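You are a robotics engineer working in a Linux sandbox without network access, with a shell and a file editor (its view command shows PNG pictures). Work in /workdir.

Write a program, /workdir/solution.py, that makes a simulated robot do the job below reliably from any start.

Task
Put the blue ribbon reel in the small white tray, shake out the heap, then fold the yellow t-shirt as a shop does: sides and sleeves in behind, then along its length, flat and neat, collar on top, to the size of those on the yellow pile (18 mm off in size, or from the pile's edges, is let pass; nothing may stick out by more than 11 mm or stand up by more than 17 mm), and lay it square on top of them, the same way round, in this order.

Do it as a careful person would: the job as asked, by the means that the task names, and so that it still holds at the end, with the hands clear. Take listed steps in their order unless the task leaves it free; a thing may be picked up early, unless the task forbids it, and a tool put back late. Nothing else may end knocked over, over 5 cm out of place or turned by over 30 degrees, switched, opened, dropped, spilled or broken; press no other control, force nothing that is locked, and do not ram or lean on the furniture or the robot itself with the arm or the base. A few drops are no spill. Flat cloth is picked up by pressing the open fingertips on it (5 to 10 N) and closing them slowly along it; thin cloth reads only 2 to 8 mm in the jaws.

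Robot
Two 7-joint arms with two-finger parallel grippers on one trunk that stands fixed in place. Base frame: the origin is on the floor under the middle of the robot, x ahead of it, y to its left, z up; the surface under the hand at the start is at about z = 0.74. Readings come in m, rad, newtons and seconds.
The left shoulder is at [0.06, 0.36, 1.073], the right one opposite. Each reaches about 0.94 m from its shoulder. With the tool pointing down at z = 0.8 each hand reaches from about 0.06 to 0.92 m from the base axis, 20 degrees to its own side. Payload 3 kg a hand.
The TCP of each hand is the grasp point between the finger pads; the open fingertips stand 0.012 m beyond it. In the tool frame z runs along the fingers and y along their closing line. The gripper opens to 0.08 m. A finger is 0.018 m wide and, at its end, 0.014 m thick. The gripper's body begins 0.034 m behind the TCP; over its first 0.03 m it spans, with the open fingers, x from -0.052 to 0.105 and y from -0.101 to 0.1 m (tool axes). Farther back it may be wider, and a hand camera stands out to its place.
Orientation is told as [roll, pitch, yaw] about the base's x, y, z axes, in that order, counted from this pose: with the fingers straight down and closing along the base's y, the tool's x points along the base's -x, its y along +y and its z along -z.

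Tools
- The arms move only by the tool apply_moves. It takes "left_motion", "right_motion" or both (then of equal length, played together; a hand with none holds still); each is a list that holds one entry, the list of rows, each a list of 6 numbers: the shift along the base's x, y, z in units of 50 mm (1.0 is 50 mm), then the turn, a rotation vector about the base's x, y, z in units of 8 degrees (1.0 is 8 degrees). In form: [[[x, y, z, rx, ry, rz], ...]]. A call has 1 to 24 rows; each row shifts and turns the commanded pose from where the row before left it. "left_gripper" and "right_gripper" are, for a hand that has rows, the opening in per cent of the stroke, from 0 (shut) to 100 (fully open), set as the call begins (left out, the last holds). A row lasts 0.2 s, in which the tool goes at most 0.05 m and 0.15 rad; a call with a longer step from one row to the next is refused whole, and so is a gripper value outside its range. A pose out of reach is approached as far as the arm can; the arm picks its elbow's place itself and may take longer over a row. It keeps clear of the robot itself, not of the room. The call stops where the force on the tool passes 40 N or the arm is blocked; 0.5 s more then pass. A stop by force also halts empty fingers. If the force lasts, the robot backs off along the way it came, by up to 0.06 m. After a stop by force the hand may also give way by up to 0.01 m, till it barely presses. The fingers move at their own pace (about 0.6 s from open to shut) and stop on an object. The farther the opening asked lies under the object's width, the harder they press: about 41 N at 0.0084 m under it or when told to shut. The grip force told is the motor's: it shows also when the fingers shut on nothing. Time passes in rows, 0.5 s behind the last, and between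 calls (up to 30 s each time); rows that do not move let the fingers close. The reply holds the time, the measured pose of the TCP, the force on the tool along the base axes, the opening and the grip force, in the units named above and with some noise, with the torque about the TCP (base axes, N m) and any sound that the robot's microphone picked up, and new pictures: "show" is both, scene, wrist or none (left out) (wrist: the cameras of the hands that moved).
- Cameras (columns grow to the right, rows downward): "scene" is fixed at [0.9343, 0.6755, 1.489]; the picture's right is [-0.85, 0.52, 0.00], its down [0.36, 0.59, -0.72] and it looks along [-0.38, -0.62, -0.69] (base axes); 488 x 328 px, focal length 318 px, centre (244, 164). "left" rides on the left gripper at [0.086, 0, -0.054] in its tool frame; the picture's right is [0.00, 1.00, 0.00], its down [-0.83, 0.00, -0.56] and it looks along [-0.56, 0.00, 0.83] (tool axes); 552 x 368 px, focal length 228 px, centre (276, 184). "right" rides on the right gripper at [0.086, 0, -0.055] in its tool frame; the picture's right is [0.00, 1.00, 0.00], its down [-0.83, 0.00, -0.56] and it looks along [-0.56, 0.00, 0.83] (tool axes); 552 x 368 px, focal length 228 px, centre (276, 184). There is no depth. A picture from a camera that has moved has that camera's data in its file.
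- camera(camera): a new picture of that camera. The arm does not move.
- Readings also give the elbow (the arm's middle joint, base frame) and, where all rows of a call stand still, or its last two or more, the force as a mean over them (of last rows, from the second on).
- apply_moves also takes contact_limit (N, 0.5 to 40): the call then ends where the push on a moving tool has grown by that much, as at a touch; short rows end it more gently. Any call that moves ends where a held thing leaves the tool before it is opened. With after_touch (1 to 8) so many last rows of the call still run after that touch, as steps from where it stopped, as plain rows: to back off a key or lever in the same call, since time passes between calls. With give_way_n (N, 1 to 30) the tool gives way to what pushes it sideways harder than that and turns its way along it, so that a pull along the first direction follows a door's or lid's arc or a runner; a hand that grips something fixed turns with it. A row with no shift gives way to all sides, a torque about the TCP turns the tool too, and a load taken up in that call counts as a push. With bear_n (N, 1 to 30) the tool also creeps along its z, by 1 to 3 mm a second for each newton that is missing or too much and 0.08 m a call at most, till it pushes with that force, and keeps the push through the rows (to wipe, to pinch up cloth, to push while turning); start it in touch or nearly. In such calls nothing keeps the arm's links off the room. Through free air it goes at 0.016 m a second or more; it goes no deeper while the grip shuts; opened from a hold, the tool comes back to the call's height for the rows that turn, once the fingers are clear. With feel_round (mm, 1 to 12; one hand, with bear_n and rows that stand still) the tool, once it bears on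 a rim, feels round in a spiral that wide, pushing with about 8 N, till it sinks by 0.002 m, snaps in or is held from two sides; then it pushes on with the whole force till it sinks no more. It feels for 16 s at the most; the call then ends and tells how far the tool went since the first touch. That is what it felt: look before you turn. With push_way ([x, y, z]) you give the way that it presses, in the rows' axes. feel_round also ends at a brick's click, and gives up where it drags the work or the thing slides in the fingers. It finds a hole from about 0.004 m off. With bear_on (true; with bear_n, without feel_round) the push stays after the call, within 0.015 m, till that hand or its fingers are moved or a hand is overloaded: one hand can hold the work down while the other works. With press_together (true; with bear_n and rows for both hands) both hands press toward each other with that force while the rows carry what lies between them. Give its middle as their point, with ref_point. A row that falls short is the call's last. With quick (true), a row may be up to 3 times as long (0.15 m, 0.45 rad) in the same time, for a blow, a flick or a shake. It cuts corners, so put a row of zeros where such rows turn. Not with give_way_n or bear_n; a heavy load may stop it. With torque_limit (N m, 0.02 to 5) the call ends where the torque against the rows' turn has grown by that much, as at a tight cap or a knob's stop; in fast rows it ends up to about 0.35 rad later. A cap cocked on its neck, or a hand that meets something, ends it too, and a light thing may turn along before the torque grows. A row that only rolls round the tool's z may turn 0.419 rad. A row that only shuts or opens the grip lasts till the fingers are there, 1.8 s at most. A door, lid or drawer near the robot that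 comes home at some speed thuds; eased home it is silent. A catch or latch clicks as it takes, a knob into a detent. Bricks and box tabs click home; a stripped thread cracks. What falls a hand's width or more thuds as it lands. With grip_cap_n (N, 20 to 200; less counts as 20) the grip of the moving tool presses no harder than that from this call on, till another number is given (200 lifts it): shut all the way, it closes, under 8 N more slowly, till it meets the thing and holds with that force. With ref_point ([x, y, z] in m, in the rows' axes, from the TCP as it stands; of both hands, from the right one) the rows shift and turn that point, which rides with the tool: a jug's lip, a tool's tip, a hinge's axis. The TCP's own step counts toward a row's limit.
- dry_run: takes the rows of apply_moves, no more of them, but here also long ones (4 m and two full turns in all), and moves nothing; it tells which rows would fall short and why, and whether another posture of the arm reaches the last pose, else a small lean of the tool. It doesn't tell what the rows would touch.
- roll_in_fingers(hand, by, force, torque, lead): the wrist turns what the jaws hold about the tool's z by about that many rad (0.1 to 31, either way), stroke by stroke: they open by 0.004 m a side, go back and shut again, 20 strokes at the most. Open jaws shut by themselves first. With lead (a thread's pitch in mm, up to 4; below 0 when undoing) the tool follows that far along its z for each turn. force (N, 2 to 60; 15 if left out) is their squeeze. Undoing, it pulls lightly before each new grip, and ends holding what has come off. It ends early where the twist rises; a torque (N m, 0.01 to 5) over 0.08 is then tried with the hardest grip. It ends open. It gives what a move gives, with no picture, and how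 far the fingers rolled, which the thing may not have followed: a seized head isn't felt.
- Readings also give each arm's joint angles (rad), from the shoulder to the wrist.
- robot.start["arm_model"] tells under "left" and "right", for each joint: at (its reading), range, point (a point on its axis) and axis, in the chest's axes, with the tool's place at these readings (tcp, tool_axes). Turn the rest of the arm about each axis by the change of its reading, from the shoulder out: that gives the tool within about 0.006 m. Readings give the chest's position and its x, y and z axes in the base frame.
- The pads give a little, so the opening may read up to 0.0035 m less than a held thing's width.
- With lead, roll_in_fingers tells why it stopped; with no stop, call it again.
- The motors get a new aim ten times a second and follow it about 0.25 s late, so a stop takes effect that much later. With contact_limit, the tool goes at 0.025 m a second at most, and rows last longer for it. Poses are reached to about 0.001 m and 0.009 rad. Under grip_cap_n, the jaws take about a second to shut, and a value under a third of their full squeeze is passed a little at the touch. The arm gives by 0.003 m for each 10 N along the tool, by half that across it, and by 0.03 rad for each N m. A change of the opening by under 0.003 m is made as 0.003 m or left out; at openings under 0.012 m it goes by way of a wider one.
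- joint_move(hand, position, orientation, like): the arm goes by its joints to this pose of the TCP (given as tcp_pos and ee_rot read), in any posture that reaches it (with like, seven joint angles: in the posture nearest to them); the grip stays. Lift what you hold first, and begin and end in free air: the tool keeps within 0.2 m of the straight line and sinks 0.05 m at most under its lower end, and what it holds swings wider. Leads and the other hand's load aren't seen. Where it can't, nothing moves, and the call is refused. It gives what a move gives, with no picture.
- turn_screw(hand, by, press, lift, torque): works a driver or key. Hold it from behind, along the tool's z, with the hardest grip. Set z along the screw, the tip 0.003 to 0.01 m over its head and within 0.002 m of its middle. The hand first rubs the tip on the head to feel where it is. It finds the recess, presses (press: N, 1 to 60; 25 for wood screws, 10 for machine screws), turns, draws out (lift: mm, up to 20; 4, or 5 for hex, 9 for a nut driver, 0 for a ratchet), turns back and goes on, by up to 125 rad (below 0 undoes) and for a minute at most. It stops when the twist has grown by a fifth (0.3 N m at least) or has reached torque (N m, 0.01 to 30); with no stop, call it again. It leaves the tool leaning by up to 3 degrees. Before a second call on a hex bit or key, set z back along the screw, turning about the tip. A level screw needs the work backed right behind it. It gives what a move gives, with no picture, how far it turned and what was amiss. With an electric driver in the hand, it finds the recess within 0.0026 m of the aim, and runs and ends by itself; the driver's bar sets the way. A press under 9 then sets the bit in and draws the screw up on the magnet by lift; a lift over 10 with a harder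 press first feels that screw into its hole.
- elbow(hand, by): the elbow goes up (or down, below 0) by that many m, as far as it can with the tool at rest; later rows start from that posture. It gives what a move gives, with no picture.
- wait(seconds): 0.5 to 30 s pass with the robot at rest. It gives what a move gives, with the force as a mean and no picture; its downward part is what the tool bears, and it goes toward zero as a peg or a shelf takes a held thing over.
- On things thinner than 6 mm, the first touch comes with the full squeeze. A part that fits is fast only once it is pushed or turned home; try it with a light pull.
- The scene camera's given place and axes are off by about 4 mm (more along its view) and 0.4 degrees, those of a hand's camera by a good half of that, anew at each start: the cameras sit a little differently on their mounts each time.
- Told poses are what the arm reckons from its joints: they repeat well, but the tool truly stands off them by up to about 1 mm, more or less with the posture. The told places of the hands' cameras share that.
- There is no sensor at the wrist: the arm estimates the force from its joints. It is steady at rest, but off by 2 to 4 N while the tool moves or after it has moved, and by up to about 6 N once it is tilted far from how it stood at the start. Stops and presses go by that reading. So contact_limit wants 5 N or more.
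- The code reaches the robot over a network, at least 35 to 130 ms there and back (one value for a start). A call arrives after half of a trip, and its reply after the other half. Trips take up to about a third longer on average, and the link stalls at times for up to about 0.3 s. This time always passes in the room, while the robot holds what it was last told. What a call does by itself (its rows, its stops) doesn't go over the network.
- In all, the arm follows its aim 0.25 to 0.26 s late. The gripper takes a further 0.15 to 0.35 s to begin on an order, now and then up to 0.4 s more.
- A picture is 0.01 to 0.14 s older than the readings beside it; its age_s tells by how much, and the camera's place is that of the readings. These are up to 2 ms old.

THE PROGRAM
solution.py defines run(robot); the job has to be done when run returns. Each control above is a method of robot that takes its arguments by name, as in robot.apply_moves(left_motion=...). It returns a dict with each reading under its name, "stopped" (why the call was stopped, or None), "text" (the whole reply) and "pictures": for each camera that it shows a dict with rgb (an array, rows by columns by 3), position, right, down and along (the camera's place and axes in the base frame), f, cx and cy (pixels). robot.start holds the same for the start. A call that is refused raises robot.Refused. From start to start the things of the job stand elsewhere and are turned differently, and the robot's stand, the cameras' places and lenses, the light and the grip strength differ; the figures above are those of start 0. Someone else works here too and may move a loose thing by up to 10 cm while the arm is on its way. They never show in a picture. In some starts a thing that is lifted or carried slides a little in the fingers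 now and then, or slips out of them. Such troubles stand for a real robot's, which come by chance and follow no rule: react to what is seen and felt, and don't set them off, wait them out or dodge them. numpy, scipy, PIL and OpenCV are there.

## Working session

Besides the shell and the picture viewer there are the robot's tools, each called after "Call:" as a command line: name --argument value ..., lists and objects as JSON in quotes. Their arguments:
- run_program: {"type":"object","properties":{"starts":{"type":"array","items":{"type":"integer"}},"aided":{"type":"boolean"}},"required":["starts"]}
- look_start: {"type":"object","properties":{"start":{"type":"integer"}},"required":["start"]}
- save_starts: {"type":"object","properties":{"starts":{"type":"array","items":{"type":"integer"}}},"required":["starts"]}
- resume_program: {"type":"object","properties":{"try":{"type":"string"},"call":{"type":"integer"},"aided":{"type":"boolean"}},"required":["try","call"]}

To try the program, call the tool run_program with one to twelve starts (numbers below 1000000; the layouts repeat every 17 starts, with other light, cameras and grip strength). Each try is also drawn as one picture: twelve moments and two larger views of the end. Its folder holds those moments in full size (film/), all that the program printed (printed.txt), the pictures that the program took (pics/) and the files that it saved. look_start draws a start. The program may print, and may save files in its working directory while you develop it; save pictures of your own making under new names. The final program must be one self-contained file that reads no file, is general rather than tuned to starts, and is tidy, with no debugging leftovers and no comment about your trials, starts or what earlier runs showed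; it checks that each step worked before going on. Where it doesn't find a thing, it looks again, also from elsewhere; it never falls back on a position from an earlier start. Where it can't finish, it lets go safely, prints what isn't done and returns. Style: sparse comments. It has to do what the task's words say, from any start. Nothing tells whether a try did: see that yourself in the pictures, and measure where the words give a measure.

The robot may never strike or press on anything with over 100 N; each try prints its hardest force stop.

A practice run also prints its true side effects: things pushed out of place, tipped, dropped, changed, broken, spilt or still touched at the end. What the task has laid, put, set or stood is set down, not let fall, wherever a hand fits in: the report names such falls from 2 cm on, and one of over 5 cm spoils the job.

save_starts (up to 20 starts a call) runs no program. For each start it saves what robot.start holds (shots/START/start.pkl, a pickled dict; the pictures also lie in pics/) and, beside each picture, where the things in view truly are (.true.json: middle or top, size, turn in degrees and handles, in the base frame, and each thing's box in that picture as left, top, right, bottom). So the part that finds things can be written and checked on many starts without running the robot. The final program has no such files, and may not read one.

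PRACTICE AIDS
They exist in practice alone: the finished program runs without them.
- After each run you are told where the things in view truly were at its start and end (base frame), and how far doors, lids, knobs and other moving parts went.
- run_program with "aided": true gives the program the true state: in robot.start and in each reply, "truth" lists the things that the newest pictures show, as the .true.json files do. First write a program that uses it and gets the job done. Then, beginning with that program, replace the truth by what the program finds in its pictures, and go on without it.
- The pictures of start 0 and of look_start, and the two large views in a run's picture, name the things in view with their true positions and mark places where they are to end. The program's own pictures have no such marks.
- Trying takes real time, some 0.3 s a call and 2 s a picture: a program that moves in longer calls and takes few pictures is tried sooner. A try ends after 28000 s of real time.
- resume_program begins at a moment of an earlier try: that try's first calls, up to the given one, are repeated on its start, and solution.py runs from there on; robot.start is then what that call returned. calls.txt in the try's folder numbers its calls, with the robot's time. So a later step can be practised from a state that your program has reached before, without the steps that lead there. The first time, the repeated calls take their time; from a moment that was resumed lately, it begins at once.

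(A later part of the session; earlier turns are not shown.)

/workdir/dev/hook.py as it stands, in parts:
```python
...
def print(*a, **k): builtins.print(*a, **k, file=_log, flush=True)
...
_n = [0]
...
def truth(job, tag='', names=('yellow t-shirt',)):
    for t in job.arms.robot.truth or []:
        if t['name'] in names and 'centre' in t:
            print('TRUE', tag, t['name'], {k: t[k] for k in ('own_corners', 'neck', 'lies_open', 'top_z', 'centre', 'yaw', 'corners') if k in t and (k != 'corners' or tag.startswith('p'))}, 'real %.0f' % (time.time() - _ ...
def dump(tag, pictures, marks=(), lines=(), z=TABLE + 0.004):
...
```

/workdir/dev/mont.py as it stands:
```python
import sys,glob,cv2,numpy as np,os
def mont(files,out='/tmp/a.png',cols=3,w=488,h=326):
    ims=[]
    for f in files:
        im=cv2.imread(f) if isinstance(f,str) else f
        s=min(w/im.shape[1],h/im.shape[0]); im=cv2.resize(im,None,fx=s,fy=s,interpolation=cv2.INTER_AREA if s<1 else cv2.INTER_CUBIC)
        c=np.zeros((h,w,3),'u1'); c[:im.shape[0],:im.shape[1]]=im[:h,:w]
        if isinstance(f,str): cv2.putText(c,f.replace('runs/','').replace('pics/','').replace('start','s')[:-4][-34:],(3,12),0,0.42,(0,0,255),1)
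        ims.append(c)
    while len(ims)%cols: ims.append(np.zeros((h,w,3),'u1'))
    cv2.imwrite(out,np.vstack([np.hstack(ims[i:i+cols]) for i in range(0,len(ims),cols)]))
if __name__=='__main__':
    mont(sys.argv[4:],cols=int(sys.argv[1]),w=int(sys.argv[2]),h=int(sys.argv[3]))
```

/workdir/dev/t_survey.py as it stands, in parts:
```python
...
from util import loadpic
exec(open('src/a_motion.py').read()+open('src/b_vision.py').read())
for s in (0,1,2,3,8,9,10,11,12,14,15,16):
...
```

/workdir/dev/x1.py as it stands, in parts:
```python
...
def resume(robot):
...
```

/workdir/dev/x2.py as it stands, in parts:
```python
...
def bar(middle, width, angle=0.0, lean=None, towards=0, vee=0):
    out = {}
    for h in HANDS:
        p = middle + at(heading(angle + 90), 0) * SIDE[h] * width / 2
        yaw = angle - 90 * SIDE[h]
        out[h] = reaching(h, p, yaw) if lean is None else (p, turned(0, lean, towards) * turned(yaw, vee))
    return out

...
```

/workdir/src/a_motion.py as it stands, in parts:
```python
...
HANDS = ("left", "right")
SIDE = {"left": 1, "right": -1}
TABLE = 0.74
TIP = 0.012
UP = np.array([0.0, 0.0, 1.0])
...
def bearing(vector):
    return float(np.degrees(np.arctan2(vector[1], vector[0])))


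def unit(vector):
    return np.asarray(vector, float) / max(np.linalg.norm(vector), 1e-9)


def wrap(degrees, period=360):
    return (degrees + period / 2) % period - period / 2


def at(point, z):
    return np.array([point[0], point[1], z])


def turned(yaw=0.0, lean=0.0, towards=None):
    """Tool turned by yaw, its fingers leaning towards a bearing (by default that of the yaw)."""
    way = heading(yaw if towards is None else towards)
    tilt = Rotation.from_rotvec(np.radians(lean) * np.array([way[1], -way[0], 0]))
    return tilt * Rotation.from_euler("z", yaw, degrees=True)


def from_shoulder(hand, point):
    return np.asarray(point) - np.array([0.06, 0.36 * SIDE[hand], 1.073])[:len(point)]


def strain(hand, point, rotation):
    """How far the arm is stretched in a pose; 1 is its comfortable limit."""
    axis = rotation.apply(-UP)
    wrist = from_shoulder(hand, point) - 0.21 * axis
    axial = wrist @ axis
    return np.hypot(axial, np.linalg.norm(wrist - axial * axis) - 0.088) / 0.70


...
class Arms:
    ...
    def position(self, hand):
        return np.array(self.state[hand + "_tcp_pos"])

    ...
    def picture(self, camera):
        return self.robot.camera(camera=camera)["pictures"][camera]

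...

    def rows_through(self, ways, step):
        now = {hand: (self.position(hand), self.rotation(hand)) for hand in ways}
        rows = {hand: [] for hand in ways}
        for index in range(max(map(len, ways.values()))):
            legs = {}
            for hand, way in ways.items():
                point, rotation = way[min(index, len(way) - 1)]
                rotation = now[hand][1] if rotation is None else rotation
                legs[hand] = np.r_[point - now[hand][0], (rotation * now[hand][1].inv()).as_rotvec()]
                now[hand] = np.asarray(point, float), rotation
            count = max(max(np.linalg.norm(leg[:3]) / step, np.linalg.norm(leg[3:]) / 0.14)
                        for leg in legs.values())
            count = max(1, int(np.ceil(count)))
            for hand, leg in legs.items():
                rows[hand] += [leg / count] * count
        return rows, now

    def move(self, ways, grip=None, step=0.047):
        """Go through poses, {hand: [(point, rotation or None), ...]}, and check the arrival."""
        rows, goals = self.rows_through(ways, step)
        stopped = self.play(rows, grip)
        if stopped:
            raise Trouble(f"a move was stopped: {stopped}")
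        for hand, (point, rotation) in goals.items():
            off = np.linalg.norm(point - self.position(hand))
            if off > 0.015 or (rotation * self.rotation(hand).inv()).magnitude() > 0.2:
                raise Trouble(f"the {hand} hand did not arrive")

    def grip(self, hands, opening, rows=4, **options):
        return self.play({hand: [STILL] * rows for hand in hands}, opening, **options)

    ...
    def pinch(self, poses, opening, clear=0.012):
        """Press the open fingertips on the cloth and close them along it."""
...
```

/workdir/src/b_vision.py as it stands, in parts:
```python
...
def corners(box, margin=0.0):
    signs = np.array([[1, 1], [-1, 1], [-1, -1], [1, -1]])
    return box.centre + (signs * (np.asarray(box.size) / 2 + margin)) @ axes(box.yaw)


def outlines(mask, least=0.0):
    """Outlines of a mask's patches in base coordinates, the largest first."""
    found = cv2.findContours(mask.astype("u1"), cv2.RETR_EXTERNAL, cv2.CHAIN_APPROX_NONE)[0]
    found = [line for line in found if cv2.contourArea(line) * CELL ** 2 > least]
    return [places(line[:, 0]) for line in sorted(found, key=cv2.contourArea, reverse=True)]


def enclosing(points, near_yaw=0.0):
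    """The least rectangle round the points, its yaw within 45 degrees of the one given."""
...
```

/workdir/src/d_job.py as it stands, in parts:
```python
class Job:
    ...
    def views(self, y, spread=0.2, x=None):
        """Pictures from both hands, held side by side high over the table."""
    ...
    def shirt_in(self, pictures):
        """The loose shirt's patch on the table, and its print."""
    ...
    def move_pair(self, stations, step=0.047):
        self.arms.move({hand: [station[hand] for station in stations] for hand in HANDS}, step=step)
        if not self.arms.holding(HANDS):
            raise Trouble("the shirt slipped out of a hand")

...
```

```bash
cd /workdir && cat dev/hook.py dev/x1.py dev/x2.py dev/e12.py dev/e22.py dev/build.sh dev/off.py
```

```text
import builtins, os, time
_log = open('log.txt', 'a')
_T0 = time.time()
def print(*a, **k): builtins.print(*a, **k, file=_log, flush=True)
def startno(): return int(os.getcwd().split('start')[-1].split('_')[0])
_n = [0]
class Spy:
    def __init__(s, r): s.r = r; s.Refused = r.Refused; s.start = r.start; s.truth = None
    def __getattr__(s, name):
        def call(**k):
            r = getattr(s.r, name)(**k); _n[0] += 1
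            if r.get('truth') and name == 'camera': s.truth = r['truth']
            if name == 'apply_moves':
                extra = [l for l in r['text'].split('\n') if ': [' not in l and 'finger_' not in l and not l.startswith('time') and l.strip()]
                print('  #%d t=%.1f' % (_n[0], r['time']), {a: b for a, b in k.items() if 'motion' not in a}, *['%s %s %s F%s g%.4f' % (h[0], np.round(r[h+'_tcp_pos'], 3).tolist(), np.round(np.degrees(r[h+'_ee_rot'])).astype(int).tolist(), r[h+'_ft_force'], r[h+'_finger_gap']) for h in HANDS if h+'_motion' in k], r['stopped'] or '', ' / '.join(extra)[:260])
            else: print('  #%d t=%.1f %s %s' % (_n[0], r.get('time', 0), name, k), *([r.get(h + '_elbow') for h in HANDS] if name != 'camera' or k['camera'] == 'left' else []), *([r['text'][-150:].replace('\n', ' / ')] if name in ('elbow', 'joint_move') else []))
            return r
        return call
def truth(job, tag='', names=('yellow t-shirt',)):
    for t in job.arms.robot.truth or []:
        if t['name'] in names and 'centre' in t:
            print('TRUE', tag, t['name'], {k: t[k] for k in ('own_corners', 'neck', 'lies_open', 'top_z', 'centre', 'yaw', 'corners') if k in t and (k != 'corners' or tag.startswith('p'))}, 'real %.0f' % (time.time() - _T0))
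def dump(tag, pictures, marks=(), lines=(), z=TABLE + 0.004):
    maps = [Map(p, z) for p in pictures]
    w = sum(m.seen[..., None] * 1.0 for m in maps)
    im = np.ascontiguousarray((sum(m.rgb * m.seen[..., None] for m in maps) / np.maximum(w, 1)).astype('u1'))
    for l in lines: cv2.polylines(im, [np.round(cells(l)).astype('i4')], True, (0, 0, 255), 1)
    for p in marks: cv2.circle(im, tuple(np.round(cells(p[:2])).astype(int).tolist()), 4, (255, 0, 0), -1)
    im = im[30:440, 340:860][::-1, ::-1].copy()
    cv2.putText(im, 's%d %s' % (startno(), tag), (4, 14), 0, 0.5, (255, 0, 0), 1)
    cv2.imwrite('v%03d_%s.png' % (_n[0], tag.split()[0]), im[..., ::-1])
GRIPS = np.array([[0.103, 0.243], [-0.22, 0.152]])
HALF = 0.1075

def resume(robot):
    job = Job(Spy(robot))
    if startno() == 9:
        job.near, job.left, job.zone = 0.252, 0.534, -0.04
        job.mat = Box(np.array([0.48, 0.396]), -4, MAT_SIZE)
    else:
        job.near, job.left, job.zone = 0.25, 0.282, 0.0
        job.mat = Box(np.array([0.535, -0.428]), 18, MAT_SIZE)
    job.pile = Box(job.mat.centre, job.mat.yaw, np.array([0.244, 0.215]))
    return job

def look(job, tag, shape=SHIRT, x=None, spread=0.2):
    pictures = job.views(job.zone, spread, x)
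    mask, pink = job.shirt_in(pictures)
    lie = fit_shirt(mask, shape)
    truth(job, 'p ' + tag); print(tag, lie, 'pink', pink.sum())
    dump(tag, pictures, lines=[placed(lie, shape)])
    return mask, pink, lie

def corner(mask, lie, point, direction, inset):
    line = outlines(mask)[0]
    guess, way = placed(lie, point), unit(np.array(direction) @ axes(lie.yaw))
    tip = line[np.argmax(line @ way - 0.5 * np.linalg.norm(line - guess, axis=1))]
    return tip + inset * unit(inside_tip(mask, tip) - tip)

def side_spots(mask, lie, s):
    return [corner(mask, lie, CUFF * [1, s], [0.1, s], 0.022), corner(mask, lie, HEM * [1, s], [-1, s], 0.024)]

def take_side(job, mask, lie, s, opening=40):
    spots = side_spots(mask, lie, s)
    collar = 1 if heading(lie.yaw)[1] > 0 else -1
    hands = [hand_on(collar), hand_on(-collar)]
    skew = wrap(lie.yaw - 90 * collar)
    poses = {h: level(h, at(p, TABLE + TIP), skew - 90 * SIDE[h]) for h, p in zip(hands, spots)}
    job.arms.move({h: [(at(p, 0.98), r)] for h, (p, r) in poses.items()}, opening)
    job.arms.pinch(poses, opening, clear=0.016)
    return hands, collar, spots

def station(job, hands, collar, x, z, slope, way, reach=True):
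    """cuff at x,z; hem lower by the width difference, along slope (90 hanging, 0 flat)"""
    out = {}
    for h, (a, b) in zip(hands, GRIPS):
        d = GRIPS[0, 1] - b
        p = np.array([x - way * d * np.cos(np.radians(slope)), job.zone + collar * a, z - d * np.sin(np.radians(slope))])
        out[h] = reaching(h, p, -90 * SIDE[h])
    return out

def lift_side(job, hands, collar):
    arms = job.arms
    top = station(job, hands, collar, job.near + 0.14, 1.30, 90, 1)
    now = {h: arms.position(h) for h in hands}
    sts = []
    for part, zp in ((0, 0.2), (0.3, 0.5), (0.65, 0.78), (1, 1)):
        sts.append({h: reaching(h, at(now[h] + (top[h][0] - now[h]) * part, now[h][2] + (top[h][0][2] - now[h][2]) * zp), -90 * SIDE[h]) for h in hands})
    job.move_pair(sts)
    arms.shake(HANDS)

def lay_side(job, hands, collar, end, way):
    first = end - way * 0.53
    if way > 0: first = max(first, 0.25)
    job.move_pair([station(job, hands, collar, first, 1.28, 90, way)])
    job.arms.play({h: [STILL] * 4 for h in HANDS})
    sts = [station(job, hands, collar, first + (end - first) * p, 1.28 + (0.772 - 1.28) * p, sl, way) for p, sl in ((0.25, 90), (0.5, 80), (0.75, 60), (0.9, 25), (1, 0))]
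    job.move_pair(sts, 0.04)

def let_go(job, way, opening=45, rise=0.06):
    arms = job.arms
    arms.grip(HANDS, opening)
    arms.move({h: [(arms.position(h) + at(way * 0.012, 0.006), None), (arms.position(h) + at(way * 0.02, rise), None)] for h in HANDS}, step=0.025)

def fold_side(job, hands, line, inward, apex=(0.75, 0.85), short=0.0):
    """fold held points over a line through `line` point, normal `inward`"""
    arms = job.arms; ways = {}
    for h, k in zip(hands, apex):
        p = arms.position(h)[:2]; r = (line - p) @ inward
        yaw = bearing(inward) - 90 * SIDE[h]; yaw = wrap(yaw + 90 * SIDE[h], 180) - 90 * SIDE[h]
        way = []
        for t in np.radians([20, 45, 70, 90, 110, 135, 160, 180]):
            q = p + inward * (r - r * np.cos(t) - short * t / np.pi)
            z = 0.756 + (0.770 - 0.756) * t / np.pi + k * r * np.sin(t)
            way.append((at(q, z), turned(yaw, 20 * max(0, t / np.pi * 1.5 - 0.5), bearing(-inward))))
        ways[h] = way
    arms.move(ways, step=0.025)
    arms.picture('scene')
    let_go(job, inward, 40)

def folded(shape, s):
    keep = shape.copy()
    keep[:, 1] = s * np.minimum(s * keep[:, 1], HALF)
    return keep
def on_edge(mask, point, way, inset):
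    """last cloth along `way` through point"""
    ts = np.arange(-0.08, 0.08, 0.001)
    pts = point + ts[:, None] * way
    c, r = np.round(cells(pts)).astype(int).T
    inside = mask[r, c]
    return pts[np.flatnonzero(inside).max()] - inset * way

def line_spots(mask, lie, s, b=HALF):
    up = heading(lie.yaw)
    return [on_edge(mask, placed(lie, [0.216, s * b]), up, 0.018), on_edge(mask, placed(lie, [-0.2375, s * b]), -up, 0.018)]

def take_line(job, spots, opening=45):
    spots = sorted(spots, key=lambda p: -p[1])
    skew = wrap(bearing(spots[0] - spots[1]) - 90)
    poses = {h: level(h, at(p, TABLE + TIP), skew - 90 * SIDE[h]) for h, p in zip(HANDS, spots)}
    job.arms.move({h: [(at(p, 0.95), r)] for h, (p, r) in poses.items()}, opening)
    job.arms.pinch(poses, opening, clear=0.016)

def bar(middle, width, angle=0.0, lean=None, towards=0, vee=0):
    out = {}
    for h in HANDS:
        p = middle + at(heading(angle + 90), 0) * SIDE[h] * width / 2
        yaw = angle - 90 * SIDE[h]
        out[h] = reaching(h, p, yaw) if lean is None else (p, turned(0, lean, towards) * turned(yaw, vee))
    return out

def hang_line(job, x, width):
    middle, w0, angle = job.span()
    top = np.array([x, job.zone, 1.17])
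    job.move_pair([bar(at(middle + (top - middle) * part, z), w0 + (width - w0) * part, angle * (1 - part))
                   for part, z in ((0, 0.85), (0.3, 0.98), (0.65, 1.09), (1, top[2]))])
    job.arms.shake(HANDS)

def lay_line(job, width, end, way):
    first = max(0.26, end - way * 0.41)
    y = job.zone
    job.move_pair([bar(np.array([first, y, 1.135]), width)], 0.035)
    job.arms.play({h: [STILL] * 4 for h in HANDS})
    low = end - way * 0.04
    sts = [bar(np.array([first + (low - first) * p, y, 1.135 + (0.785 - 1.135) * p]), width) for p in (0.33, 0.67)]
    sts += [bar(np.array([low, y, 0.785]), width, 0, 12, 90 + 90 * way), bar(np.array([end, y, 0.77]), width, 0, 22, 90 + 90 * way)]
    job.move_pair(sts, 0.035)

def stroke_off(job, way, opening=30):
    arms = job.arms
    arms.grip(HANDS, opening)
    arms.move({h: [(arms.position(h) + at(way * 0.04, 0.0), None), (arms.position(h) + at(way * 0.045, 0.04), None), (arms.position(h) + at(way * 0.03, 0.11), turned(-90 * SIDE[h]))] for h in HANDS}, step=0.03)

def tuck(job, inward):
    middle, width, angle = job.span()
    def st(d, z, lean=0): return bar(at(middle[:2] + inward * d, z), width + 0.004, angle, lean, bearing(inward))
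    job.move_pair([st(0.01, 0.79), st(0.08, 0.875), st(0.15, 0.915), st(0.19, 0.915)], 0.03)
    job.arms.picture('scene')
    job.move_pair([st(0.17, 0.89), st(0.10, 0.83, 6), st(0.04, 0.785, 15), st(0.005, 0.771, 22)], 0.025)
    stroke_off(job, -inward)

def strip_box(mask, yaw):
    return enclosing(outlines(mask)[0], yaw)

def fold_edge(mask, lie, s):
    """sideways place of the edge on side s at the shoulder and at the hem"""
    local = (outlines(mask)[0] - lie.centre) @ axes(lie.yaw).T
    pts = local[(local[:, 1] * s > 0.05) & (local[:, 0] > -0.2) & (local[:, 0] < 0.17)]
    k = np.polyfit(pts[:, 0], s * pts[:, 1], 1)
    return np.polyval(k, [0.2, -0.22])

def dry(job, stations):
    arms = job.arms; out = {}
    for h in HANDS:
        p, r = arms.position(h), arms.rotation(h); rr = []
        for st in stations:
            q, s = st[h]
            rr.append((np.r_[q - p, (s * r.inv()).as_rotvec()] / ([0.05] * 3 + [np.radians(8)] * 3)).tolist()); p, r = q, s
        out[h + '_motion'] = [rr]
    r = arms.robot.r.dry_run(**out); _n[0] += 1
    print('dry', r['text'][:130].replace('\n', ' | '))
    return 'short' not in r['text']
def run(robot):
    job = Job(Spy(robot)); arms = job.arms
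    try:
        pictures = job.survey(); print(job.near, job.left, job.mat, job.pile)
        job.move_reel(pictures)
        job.look_at_pile('right'); print(job.mat, job.pile); truth(job, 'pile', ('grey pile mat', 'folded yellow t-shirt'))
        pictures = job.views(0.1, 0.25)
        mask, _ = job.shirt_in(pictures); dump('heap', pictures, lines=outlines(mask))
        stand, job.zone = job.plan_room(); print('room', stand, job.zone)
        job.park('right')
        job.lift_heap(mask)
        job.home = job.mat
        arms.move({'left': [reaching('left', np.array([job.near + 0.2, min(0.5, job.left - 0.05), 1.38]), 0)]})
        job.push_mat('right', np.array([job.mat.centre[0], stand]), job.mat.yaw)
        job.park('right')
        back = job.trail('left')
        pictures = job.views(job.zone); truth(job, 'pile', ('grey pile mat', 'folded yellow t-shirt'))
        job.mat, job.pile = find_pile(pictures[0 if stand > job.zone else 1]) or (job.mat, job.pile); print(job.mat, job.pile)
        keep = None
        for n in range(4):
            mask, pink = job.shirt_in(pictures); truth(job, 'round%d' % n)
            line = outlines(mask)[0]
            if keep is None:
                old, new = farthest(line, -back), farthest(line, back)
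            else:
                old, new = farthest(line, [0.8, keep]), farthest(line, [-1, 0.35 * keep])
            old, new = inside_tip(mask, old), inside_tip(mask, new)
            dump('round%d' % n, pictures, [old, new], [line])
            if n == 3: break
            poses = job.pinch_pair(old, new, 55)
            keep = 1 if np.linalg.norm(poses['left'][0][:2] - new) < 0.01 else -1
            width = job.hang(True); print('width', width)
            job.lay(width, min(0.78, job.near + 0.48), 0.46)
            pictures = job.views(job.zone)
    except Trouble as t:
        print('TROUBLE', t); arms.picture('scene')
def run(robot):
    job = resume(robot); arms = job.arms; _n[0] += 135
    try:
        box = Box(np.array([0.573, -0.029]), 90.3, np.array([0.49, 0.21]))
        angle = wrap(box.yaw); mid = box.centre
        def apart(st, d): return {h: (p + [0, d * SIDE[h], 0], r) for h, (p, r) in st.items()}
        def approach(v): return [apart(bar(at(mid, 1.05), 0.175, angle / 2, 0, 0, v), 0.16), apart(bar(at(mid, 0.87), 0.175, angle, 0, 0, v), 0.13), bar(at(mid, 0.86), 0.175, angle, 0, 0, v)]
        def tilt(st, t): return {h: (p, turned(0, t, -90 * SIDE[h]) * r) for h, (p, r) in st.items()}
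        def lift(v, o):
            t, early = o
            return [tilt(bar(at(mid + [0, sh * early / 30], zz), 0.178, angle - early * k, 0, 0, v), t * k) for zz, k, sh in ((0.76, 0, 0), (0.84, 0.4, 0), (0.92, 0.8, 0.02), (1.01, 1, 0.04))] + [tilt(bar(at(mid + (np.array([0.6, job.zone]) - mid) * p, 1.02), 0.178, (angle - early) * (1 - p), 0, 0, v), t * (1 - p)) for p in (0.2, 0.4, 0.7, 1)]
        v = 14
        for z in ((8, 0), (14, 0), (0, 15), (8, 15), (14, 25), (20, 30)):
            print(z)
            if dry(job, approach(v) + lift(v, z)): break
        arms.move({h: [st[h] for st in approach(v)] for h in HANDS}, 60)
        arms.pinch(bar(at(mid, TABLE + TIP), 0.175, angle, 0, 0, v), 60, clear=0.025)
        job.move_pair(lift(v, z)[1:4], 0.03)
        arms.picture('scene')
        job.move_pair(lift(v, z)[4:], 0.03)
        arms.picture('scene')
        job.move_pair([bar(np.array([x, job.zone, z]), 0.178, 0, lean, 0, 8) for x, z, lean in ((0.72, 1.0, 0), (0.69, 0.97, 0), (0.57, 0.86, 5), (0.48, 0.795, 15), (0.45, 0.782, 22))], 0.025)
        arms.picture('scene')
        stroke_off(job, np.array([-1.0, 0]), 45)
        look(job, 'packet', folded(folded(SHIRT, 1), -1))
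        job.park('left')
        arms.move({'right': [(np.array([0.65, job.zone, 0.92]), turned(0, 0))]}); arms.picture('right'); arms.picture('scene')
    except Trouble as t:
        print('TROUBLE', t); arms.picture('scene')
#!/bin/sh
cd /workdir; cat src/*.py dev/hook.py "$@" > solution.py; python3 -m py_compile solution.py && rm -rf __pycache__
import sys,json,pickle,time,glob,os,re; sys.path.insert(0,'/workdir/dev')
from util import loadpic
from mont import mont
exec(''.join(open(f).read() for f in sorted(glob.glob('/workdir/src/*.py'))))
def pairs(run):
    fs=sorted(glob.glob(f'/workdir/runs/{run}/pics/*.png')); out=[]
    for a,b in zip(fs,fs[1:]):
        if a.endswith('left.png') and b.endswith('right.png') and '/000_' not in a:
            A,B=loadpic(a),loadpic(b)
            if A['position'][2]>1.2 and B['position'][2]>1.2: out.append((os.path.basename(a)[:3],[A,B]))
    return out
def fake(pictures):
    job=Job.__new__(Job); f=[x for x in map(find_pile,pictures) if x]
    job.mat,job.pile=min(f,key=lambda found: np.abs(found[0].size - MAT_SIZE).sum()) if f else (None,Box(np.array([0.5,0.9]),0,np.array([.2,.2])))
    return job
def draw(tag,pictures,marks=(),lines=(),z=TABLE+0.004,crop=(30,440,400,800)):
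    maps=[Map(p,z) for p in pictures]; w=sum(m.seen[...,None]*1.0 for m in maps)
    im=np.ascontiguousarray((sum(m.rgb*m.seen[...,None] for m in maps)/np.maximum(w,1)).astype('u1'))
    for l,c in zip(lines,[(0,0,255),(255,0,0),(0,150,0),(0,0,0)]): cv2.polylines(im,[np.round(cells(l)).astype('i4')],True,c,1)
    for p in marks: cv2.circle(im,tuple(np.round(cells(p[:2])).astype(int).tolist()),4,(255,0,0),-1)
    im=im[crop[0]:crop[1],crop[2]:crop[3]][::-1,::-1].copy(); cv2.putText(im,tag,(4,14),0,0.45,(255,255,255),1)
    return im[...,::-1].copy()
```

```bash
cd /workdir && ls runs && ls runs/022_start9 runs/022_start9/pics runs/022_start9/film && tail -40 runs/022_start9/log.txt | cut -c1-330 && cat shots/9/*scene*.true.json | head -150
```

```text
002_start0
003_start0
004_start0
004_start2
004_start4
004_start6
005_start0
005_start13
005_start2
005_start5
005_start6
005_start8
006_start13
007_start13
008_start13
009_start13
010_start13
011_start0
011_start1
011_start10
011_start11
011_start12
011_start14
011_start15
011_start16
011_start2
011_start3
011_start8
011_start9
012_start0
012_start9
013_start0
013_start10
013_start3
013_start9
014_start9
015_start10
015_start16
015_start3
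015_start9
016_start9
017_start9
018_start9
019_start9
020_start9
021_start9
022_start9
runs/022_start9:
calls.txt
film
film.png
log.txt
pics
printed.txt
solution.py

runs/022_start9/film:
00_283s.png
01_300s.png
02_300s.png
03_303s.png
04_303s.png
05_307s.png
06_307s.png
07_313s.png
08_313s.png
09_318s.png
10_318s.png
11_318s.png

runs/022_start9/pics:
172_right.json
172_right.png
183_scene.json
183_scene.png
185_scene.json
185_scene.png
187_scene.json
187_scene.png
190_scene.json
190_scene.png
  #1 t=284.5 wait {'seconds': 0.5} [0.0751, 0.4018, 1.396] [0.0527, -0.4347, 1.3911]
(8, 0)
dry every row is in reach
  #138 t=290.2 {'left_gripper': 60.0, 'right_gripper': 60.0} l [0.486, 0.056, 0.866] [0, -14, 0] F[0.1, 1.7, -2.5] g0.0480 r [0.659, -0.114, 0.865] [0, -14, -180] F[0.8, 0.1, -0.7] g0.0477  
  #139 t=291.2 {'left_gripper': 60.0, 'right_gripper': 60.0} l [0.486, -0.031, 0.859] [0, -14, 0] F[0.1, 1.4, 0.2] g0.0480 r [0.66, -0.028, 0.858] [0, -14, -180] F[-1.1, 0.9, -1.6] g0.0477  
  #140 t=292.4 {'left_gripper': 60.0, 'right_gripper': 60.0} l [0.48, -0.029, 0.778] [0, -14, 0] F[0.2, 0.5, -1.1] g0.0480 r [0.667, -0.028, 0.779] [0, -14, -180] F[0.0, 0.2, 1.7] g0.0477  
  #141 t=294.9 {'bear_n': 7} l [0.485, -0.029, 0.758] [0, -14, 0] F[-0.8, 1.0, 2.3] g0.0480 r [0.662, -0.029, 0.759] [0, -14, -180] F[-2.0, 3.4, 1.5] g0.0477  
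  #142 t=296.1 {'bear_n': 7} l [0.485, -0.029, 0.758] [0, -14, 0] F[-1.8, 2.1, 6.3] g0.0480 r [0.661, -0.028, 0.756] [0, -14, -180] F[1.5, 1.2, 6.5] g0.0477  
  #143 t=300.1 {'bear_n': 7, 'left_gripper': 0.0, 'right_gripper': 0.0} l [0.486, -0.029, 0.758] [-1, -14, 1] F[0.1, -0.7, 5.4] g0.0050 r [0.662, -0.029, 0.756] [0, -14, -180] F[0.0, -1.0, 7.6] g0.0040  
  #144 t=302.7 {} l [0.483, -0.029, 1.007] [-8, -14, 2] F[-0.5, -0.4, -2.2] g0.0048 r [0.661, -0.029, 1.007] [-8, -14, -178] F[0.0, -0.9, 1.7] g0.0038  
  #145 t=0.0 camera {'camera': 'scene'}
  #146 t=307.2 {} l [0.599, 0.048, 1.019] [0, -14, -90] F[-0.6, 0.6, -1.1] g0.0046 r [0.6, -0.129, 1.02] [0, -14, 90] F[-0.5, 0.4, -1.9] g0.0037  
  #147 t=0.0 camera {'camera': 'scene'}
  #148 t=312.6 {} l [0.451, 0.05, 0.782] [22, -8, -93] F[1.3, 0.3, -0.7] g0.0045 r [0.45, -0.13, 0.782] [-22, -7, 93] F[-1.4, 1.2, -0.2] g0.0035  
  #149 t=0.0 camera {'camera': 'scene'}
  #150 t=315.4 {'left_gripper': 45.0, 'right_gripper': 45.0} l [0.451, 0.05, 0.782] [22, -8, -93] F[0.8, 0.4, -1.3] g0.0355 r [0.45, -0.129, 0.782] [-22, -7, 93] F[-0.3, -0.1, 1.2] g0.0355  
  #151 t=318.2 {} l [0.42, 0.051, 0.893] [0, 0, -90] F[-0.2, -1.1, -1.4] g0.0355 r [0.415, -0.129, 0.871] [-7, -3, 91] F[-0.2, 0.1, 1.2] g0.0355  right hand out of reach, approached as far as the arm can: row 7 (row 7: joint 6, 7 at its end (1 is at the shoulder); short by 0.022 m and 0.122 rad)
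TROUBLE the right hand did not arrive
  #152 t=0.0 camera {'camera': 'scene'}cat: 'shots/9/*scene*.true.json': No such file or directory
```

View /workdir/start0/pics/000_scene.png

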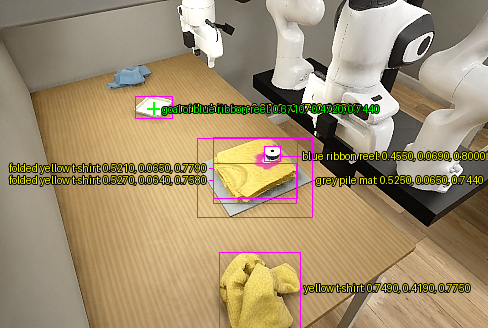

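```bash
cd /workdir && ls shots/9 shots/9/pics 2>/dev/null; f=$(ls shots/9/pics/*scene*.true.json shots/9/*.true.json 2>/dev/null | head -1); python3 -c "
import json,sys
d=json.load(open('$f'))
print(json.dumps(d)[:5000])"; cat runs/022_start9/printed.txt | tail -30 | cut -c1-600; python3 dev/mont.py 2 730 490 runs/022_start9/pics/18[357]_scene.png runs/022_start9/pics/190_scene.png
```

```text
shots/9:
pics
start.pkl

shots/9/pics:
000_left.json
000_left.png
000_left.true.json
000_right.json
000_right.png
000_right.true.json
000_scene.json
000_scene.png
000_scene.true.json
{"time_s": 0.0, "things": [{"name": "blue ribbon reel", "centre": [0.393, 0.111, 0.8], "size": [0.05, 0.05, 0.022], "yaw": -94.0, "tilt": 0, "foot_top_z": [0.789, 0.811], "box": [210, 274, 236, 303]}, {"name": "small white tray", "top": [0.628, -0.473, 0.744], "size": [0.11, 0.11], "yaw": -113.0}, {"name": "yellow t-shirt", "centre": [0.504, -0.203, 0.776], "corners": [[0.398, -0.178, 0.752], [0.514, -0.317, 0.745], [0.602, -0.233, 0.742], [0.441, -0.102, 0.75]], "top_z": 0.872, "own_corners": [[0.431, -0.199, 0.743], [0.516, -0.181, 0.76], [0.52, -0.304, 0.741], [0.45, -0.126, 0.741]], "lies_open": 0.17, "neck": [0.597, -0.251, 0.742], "box": [136, 149, 217, 222]}, {"name": "folded yellow t-shirt", "centre": [0.459, 0.105, 0.779], "size": [0.215, 0.244, 0.021], "yaw": -94.0, "tilt": 0, "foot_top_z": [0.769, 0.789], "box": [127, 249, 250, 328]}, {"name": "grey pile mat", "centre": [0.463, 0.105, 0.744], "size": [0.25, 0.3, 0.008], "yaw": -94.0, "tilt": 0, "foot_top_z": [0.74, 0.748], "box": [112, 251, 264, 328]}, {"name": "small white tray", "centre": [0.628, -0.473, 0.75], "size": [0.12, 0.12, 0.02], "yaw": -113.0, "tilt": 0, "foot_top_z": [0.74, 0.76], "box": [110, 113, 161, 146]}, {"name": "blue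 linen napkin", "centre": [0.627, -0.76, 0.76], "corners": [[0.532, -0.811, 0.753], [0.672, -0.822, 0.763], [0.743, -0.737, 0.741], [0.576, -0.702, 0.754]], "top_z": 0.799, "own_corners": [[0.615, -0.762, 0.741], [0.555, -0.816, 0.741], [0.644, -0.792, 0.787], [0.743, -0.737, 0.741]], "lies_open": 0.16, "box": [111, 62, 166, 89]}]}
```

View /tmp/a.png

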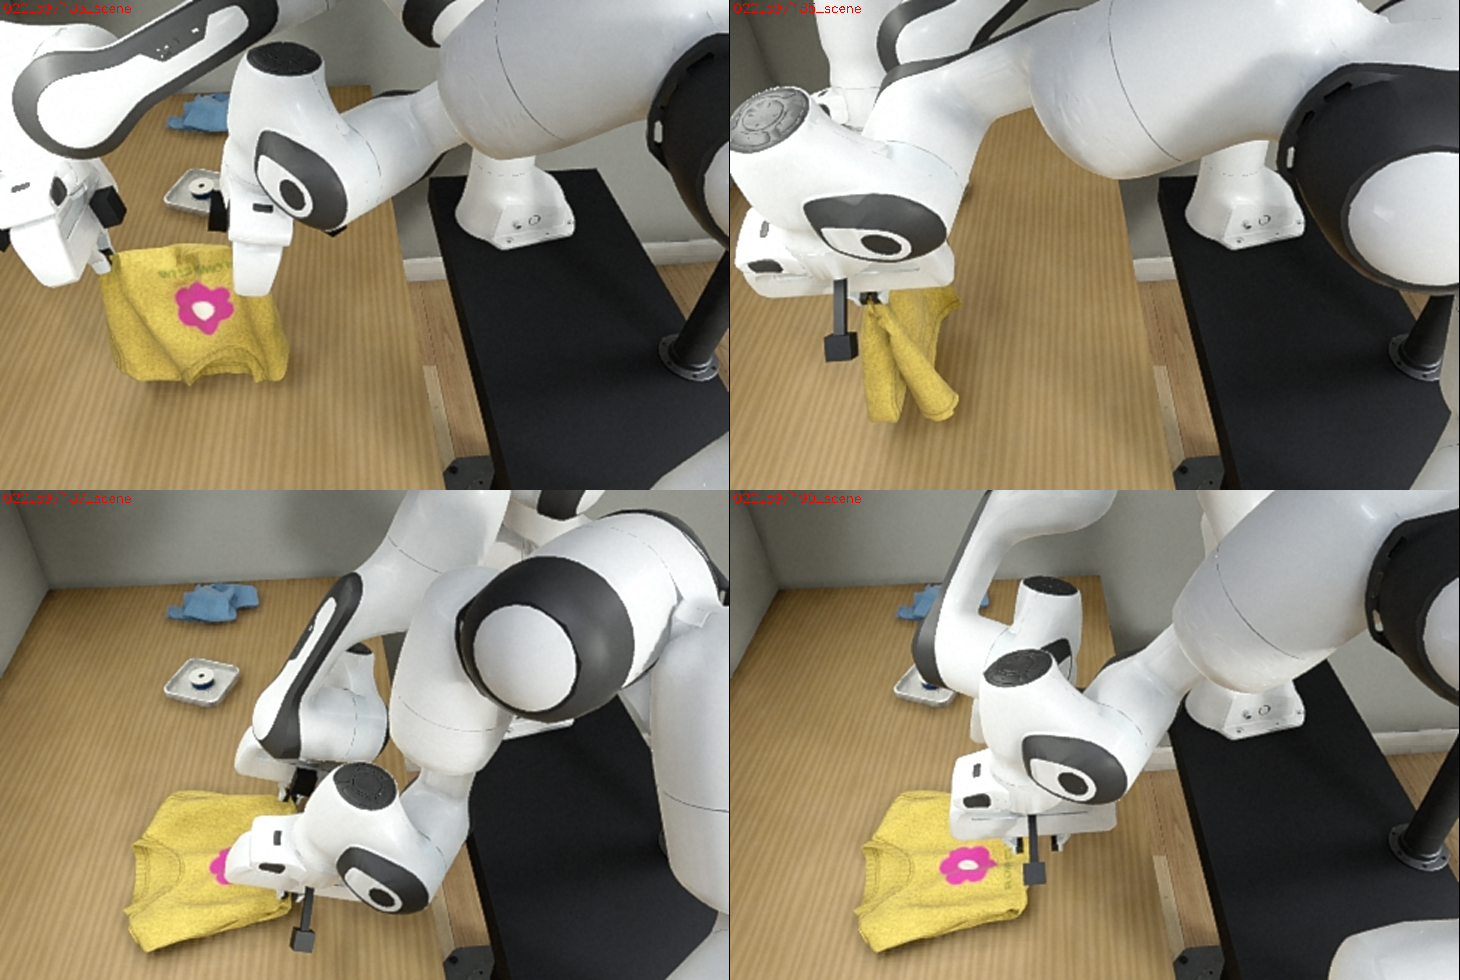

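View /workdir/runs/020_start9/film.png

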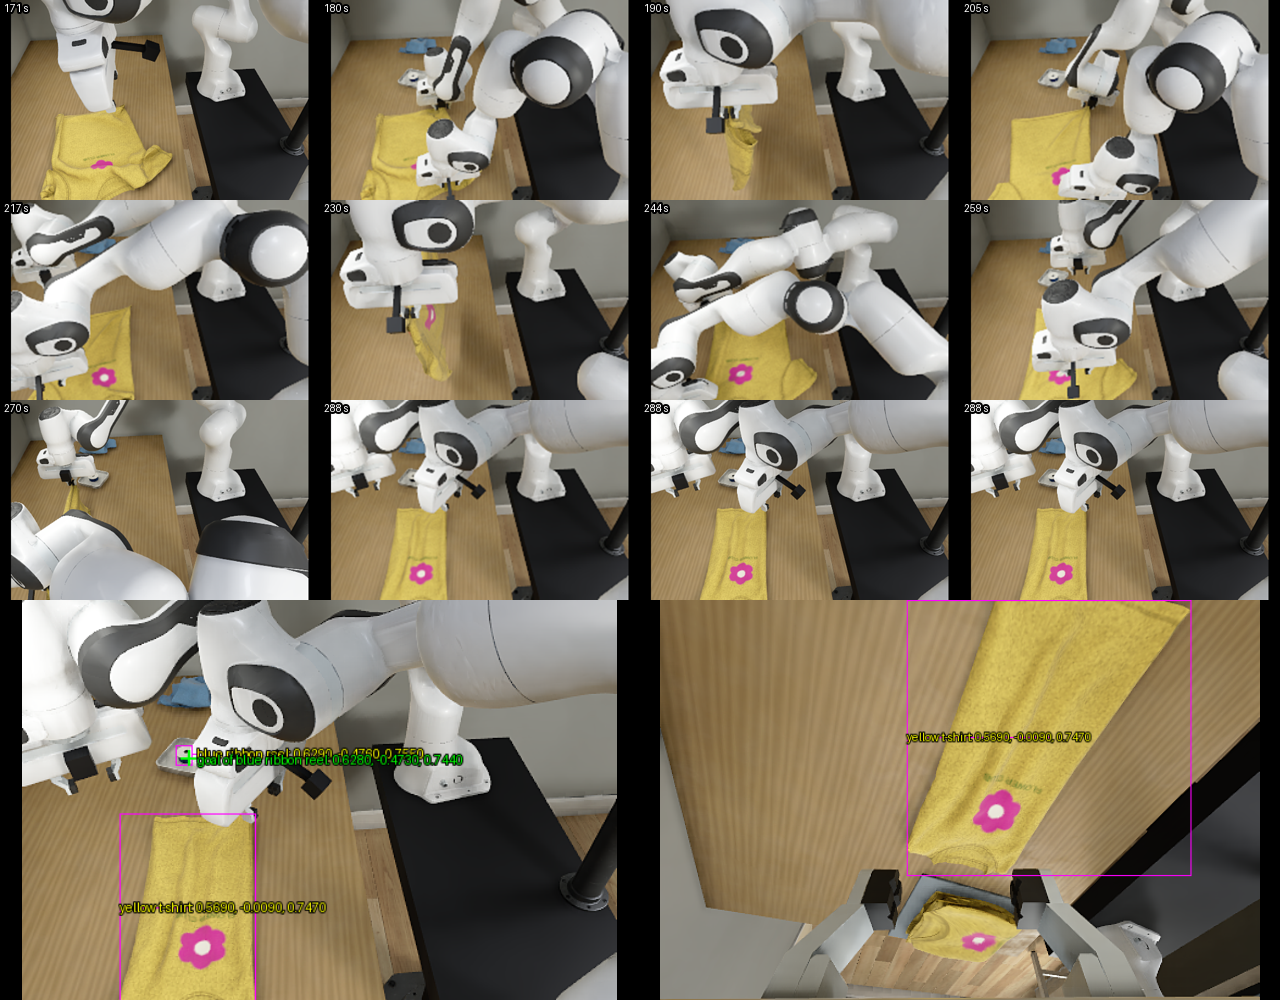

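```bash
cd /workdir && cat > dev/x3.py <<'EOF'
def tandem(mid, width, angle, vee=14, tilts=(0, 0), way=-90):
    """tilts: lean of (left, right) fingers towards bearing way"""
    st = bar(mid, width, angle, 0, 0, vee)
    return {h: (st[h][0], turned(0, t, way) * st[h][1]) for h, t in zip(HANDS, tilts)}
def apart(st, d): return {h: (p + [0, d * SIDE[h], 0], r) for h, (p, r) in st.items()}
def go(job, sts, grip=None, step=0.047): job.arms.move({h: [st[h] for st in sts] for h in HANDS}, grip, step)
def tandem_approach(job, st, opening):
    def lifted(z): return {h: (at(p, z), r) for h, (p, r) in st.items()}
    go(job, [apart(lifted(1.03), 0.16), apart(lifted(0.88), 0.13), lifted(0.87)], opening)
def leave(job):
    arms = job.arms
    st = {h: (at(arms.position(h), 0.88), None) for h in HANDS}
    go(job, [st, apart(st, 0.14)])
def closeup(job, tag, y, x=0.55):
    pictures = job.views(y, 0.13, x)
    mask, pink = job.shirt_in(pictures)
    box = enclosing(outlines(mask)[0], 90)
    truth(job, 'p ' + tag); print(tag, box)
    dump(tag, pictures, lines=[corners(box)], z=0.755)
    return mask, box
EOF
cat > dev/e23.py <<'EOF'
def run(robot):
    job = resume(robot); arms = job.arms; _n[0] += 135
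    try:
        mid = np.array([0.573, -0.029 - 0.006]); u = np.array([0, -1.0])
        st = tandem(at(mid, TABLE + TIP), 0.175, 90.3)
        tandem_approach(job, st, 55)
        arms.pinch(st, 55, clear=0.025)
        path = [tandem(at(mid + u * d, z), 0.177, 90.3, 14, t) for d, z, t in ((-0.005, 0.79, (0, 0)), (-0.05, 0.86, (2, -4)), (-0.1, 0.91, (4, -10)))]
        job.move_pair(path, 0.03)
        arms.picture('scene')
        path = [tandem(at(mid + u * d, z), 0.177, 90.3, 14, t) for d, z, t in ((-0.03, 0.915, (6, -8)), (0.09, 0.90, (10, -8)))]
        job.move_pair(path, 0.03)
        arms.picture('scene')
        path = [tandem(at(mid + u * d, z), 0.177, 90.3, 14, t) for d, z, t in ((0.18, 0.855, (10, -8)), (0.25, 0.80, (10, -8)), (0.27, 0.782, (10, -8)))]
        job.move_pair(path, 0.03)
        arms.picture('scene')
        arms.grip(HANDS, 40)
        arms.move({h: [(arms.position(h) + at(u * 0.02, 0.005), None), (arms.position(h) + at(u * 0.02, 0.05), None)] for h in HANDS}, step=0.03)
        leave(job)
        closeup(job, 'packet', -0.15)
        arms.picture('scene')
    except Trouble as t:
        print('TROUBLE', t); arms.picture('scene')
EOF
dev/build.sh dev/x1.py dev/x2.py dev/x3.py dev/e23.py
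```

```text
(no output)
```

Call:
resume_program --try "020_start9" --call 135 --aided true

```text
start 9: the program ran to its end; ended at 293 s after 4 calls; force stops 0; side effects: tee board was pushed out of place; picture: runs/023_start9/film.png
truly, at the start (base frame, m): blue ribbon reel middle [0.393, 0.111, 0.8], turned -94.0 degrees; small white tray top [0.628, -0.473, 0.744], turned -113.0 degrees; yellow t-shirt middle [0.504, -0.203, 0.776], its own corners (two of the hem, then the upper outer ends) [[0.431, -0.199, 0.743], [0.516, -0.181, 0.76], [0.52, -0.304, 0.741], [0.45, -0.126, 0.741]], the middle of its top edge [0.597, -0.251, 0.742], 17% lying open; folded yellow t-shirt middle [0.459, 0.105, 0.779], turned -94.0 degrees; grey pile mat middle [0.463, 0.105, 0.744], turned -94.0 degrees; small white tray middle [0.628, -0.473, 0.75], turned -113.0 degrees; blue linen napkin middle [0.627, -0.76, 0.76], its own corners [[0.615, -0.762, 0.741], [0.555, -0.816, 0.741], [0.644, -0.792, 0.787], [0.743, -0.737, 0.741]], 16% lying open
truly, at the end (base frame, m): blue ribbon reel middle [0.629, -0.476, 0.755], turned -156.0 degrees; small white tray top [0.628, -0.473, 0.744], turned -113.0 degrees; yellow t-shirt middle [0.569, -0.009, 0.747], its own corners (two of the hem, then the upper outer ends) [[0.531, -0.272, 0.742], [0.636, -0.262, 0.742], [0.549, 0.122, 0.741], [0.596, 0.108, 0.745]], the middle of its top edge [0.553, 0.21, 0.742], 54% lying open; folded yellow t-shirt middle [0.479, 0.396, 0.779], turned -93.0 degrees; folded yellow t-shirt middle [0.485, 0.395, 0.758], turned -95.0 degrees; grey pile mat middle [0.483, 0.396, 0.744], turned -94.0 degrees; small white tray middle [0.628, -0.473, 0.75], turned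 -113.0 degrees
```

```bash
cd /workdir && cat runs/023_start9/log.txt | cut -c1-500; cat runs/023_start9/printed.txt | tail
```

```text
  #1 t=284.5 wait {'seconds': 0.5} [0.0751, 0.4018, 1.396] [0.0527, -0.4347, 1.3911]
  #137 t=291.9 {'left_gripper': 55.0, 'right_gripper': 55.0} l [0.48, 0.13, 1.056] [0, -11, 0] F[0.2, 0.2, -0.1] g0.0440 r [0.622, -0.202, 1.065] [-7, -12, -146] F[-0.8, -1.6, 0.9] g0.0435  right hand out of reach, approached as far as the arm can: row 20 (row 20: joint 7 at its end (1 is at the shoulder); short by 0.012 m and 0.14 rad)
  #138 t=292.7 {'left_gripper': 55.0, 'right_gripper': 55.0} l [0.48, 0.122, 1.018] [0, -11, 0] F[1.2, 0.3, -0.3] g0.0440 r [0.621, -0.195, 1.037] [-6, -12, -146] F[1.0, -0.2, -0.1] g0.0435  right hand out of reach, approached as far as the arm can: row 1 (row 1: joint 2, 7 at its end (1 is at the shoulder); short by 0.01 m and 0.017 rad)
TROUBLE the left hand did not arrive
  #139 t=0.0 camera {'camera': 'scene'}
```

```bash
cd /workdir && python3 - <<'EOF'
import re
p='src/a_motion.py'; s=open(p).read()
old=s[s.index("    def rows_through"):s.index("    def move(self")]
new='''    def rows_through(self, ways, step):
        now = {hand: (self.position(hand), self.rotation(hand)) for hand in ways}
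        rows = {hand: [] for hand in ways}
        for index in range(max(map(len, ways.values()))):
            legs = {}
            for hand, way in ways.items():
                point, rotation = way[min(index, len(way) - 1)]
                goal = np.asarray(point, float), now[hand][1] if rotation is None else rotation
                legs[hand] = coordinates(hand, *now[hand]), coordinates(hand, *goal)
                now[hand] = goal
            count = max(max(np.linalg.norm((end - start)[:3]) / step, np.linalg.norm((end - start)[3:]) / 0.135)
                        for start, end in legs.values())
            for hand, (start, end) in legs.items():
                stages = np.linspace(start, end, max(1, int(np.ceil(count))) + 1)
                turns = (Rotation.from_rotvec(stages[:, 3:] * [1, 1, 0])
                         * Rotation.from_rotvec(stages[:, 3:] * [0, 0, 1]))
                rows[hand] += list(np.hstack([np.diff(stages[:, :3], axis=0),
                                              (turns[1:] * turns[:-1].inv()).as_rotvec()]))
        return rows, now

'''
s=s.replace(old,new)
s=s.replace('''def strain(hand''','''def coordinates(hand, point, rotation):
    """A pose as place, lean and yaw, the yaw counted the way round that the wrist can go."""
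    axis = rotation.apply(UP)
    lean = unit(np.cross(UP, axis)) * np.arccos(np.clip(axis[2], -1, 1))
    yaw = np.degrees((Rotation.from_rotvec(-lean) * rotation).as_rotvec()[2])
    out = bearing(from_shoulder(hand, point))
    return np.r_[point, lean[:2], np.radians(out + wrap(yaw - out))]


def strain(hand''',1)
open(p,'w').write(s)
EOF
dev/build.sh dev/x1.py dev/x2.py dev/x3.py dev/e23.py
```

```text
(no output)
```

Call:
resume_program --try "020_start9" --call 135 --aided true

```text
start 9: the program ran to its end; ended at 326 s after 19 calls; force stops 0; side effects: tee board was pushed out of place; picture: runs/024_start9/film.png
truly, at the start (base frame, m): blue ribbon reel middle [0.393, 0.111, 0.8], turned -94.0 degrees; small white tray top [0.628, -0.473, 0.744], turned -113.0 degrees; yellow t-shirt middle [0.504, -0.203, 0.776], its own corners (two of the hem, then the upper outer ends) [[0.431, -0.199, 0.743], [0.516, -0.181, 0.76], [0.52, -0.304, 0.741], [0.45, -0.126, 0.741]], the middle of its top edge [0.597, -0.251, 0.742], 17% lying open; folded yellow t-shirt middle [0.459, 0.105, 0.779], turned -94.0 degrees; grey pile mat middle [0.463, 0.105, 0.744], turned -94.0 degrees; small white tray middle [0.628, -0.473, 0.75], turned -113.0 degrees; blue linen napkin middle [0.627, -0.76, 0.76], its own corners [[0.615, -0.762, 0.741], [0.555, -0.816, 0.741], [0.644, -0.792, 0.787], [0.743, -0.737, 0.741]], 16% lying open
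truly, at the end (base frame, m): blue ribbon reel middle [0.629, -0.476, 0.755], turned -156.0 degrees; small white tray top [0.628, -0.473, 0.744], turned -113.0 degrees; yellow t-shirt middle [0.566, -0.208, 0.753], its own corners (two of the hem, then the upper outer ends) [[0.529, -0.136, 0.742], [0.642, -0.116, 0.746], [0.567, -0.149, 0.747], [0.599, -0.166, 0.754]], the middle of its top edge [0.538, -0.083, 0.742], 30% lying open; small white tray middle [0.628, -0.473, 0.75], turned -113.0 degrees; blue linen napkin middle [0.627, -0.76, 0.76], its own corners [[0.615, -0.762, 0.741], [0.555, -0.816, 0.741], [0.644, -0.792, 0.787], [0.743, -0.737, 0.741]], 16% lying open
```

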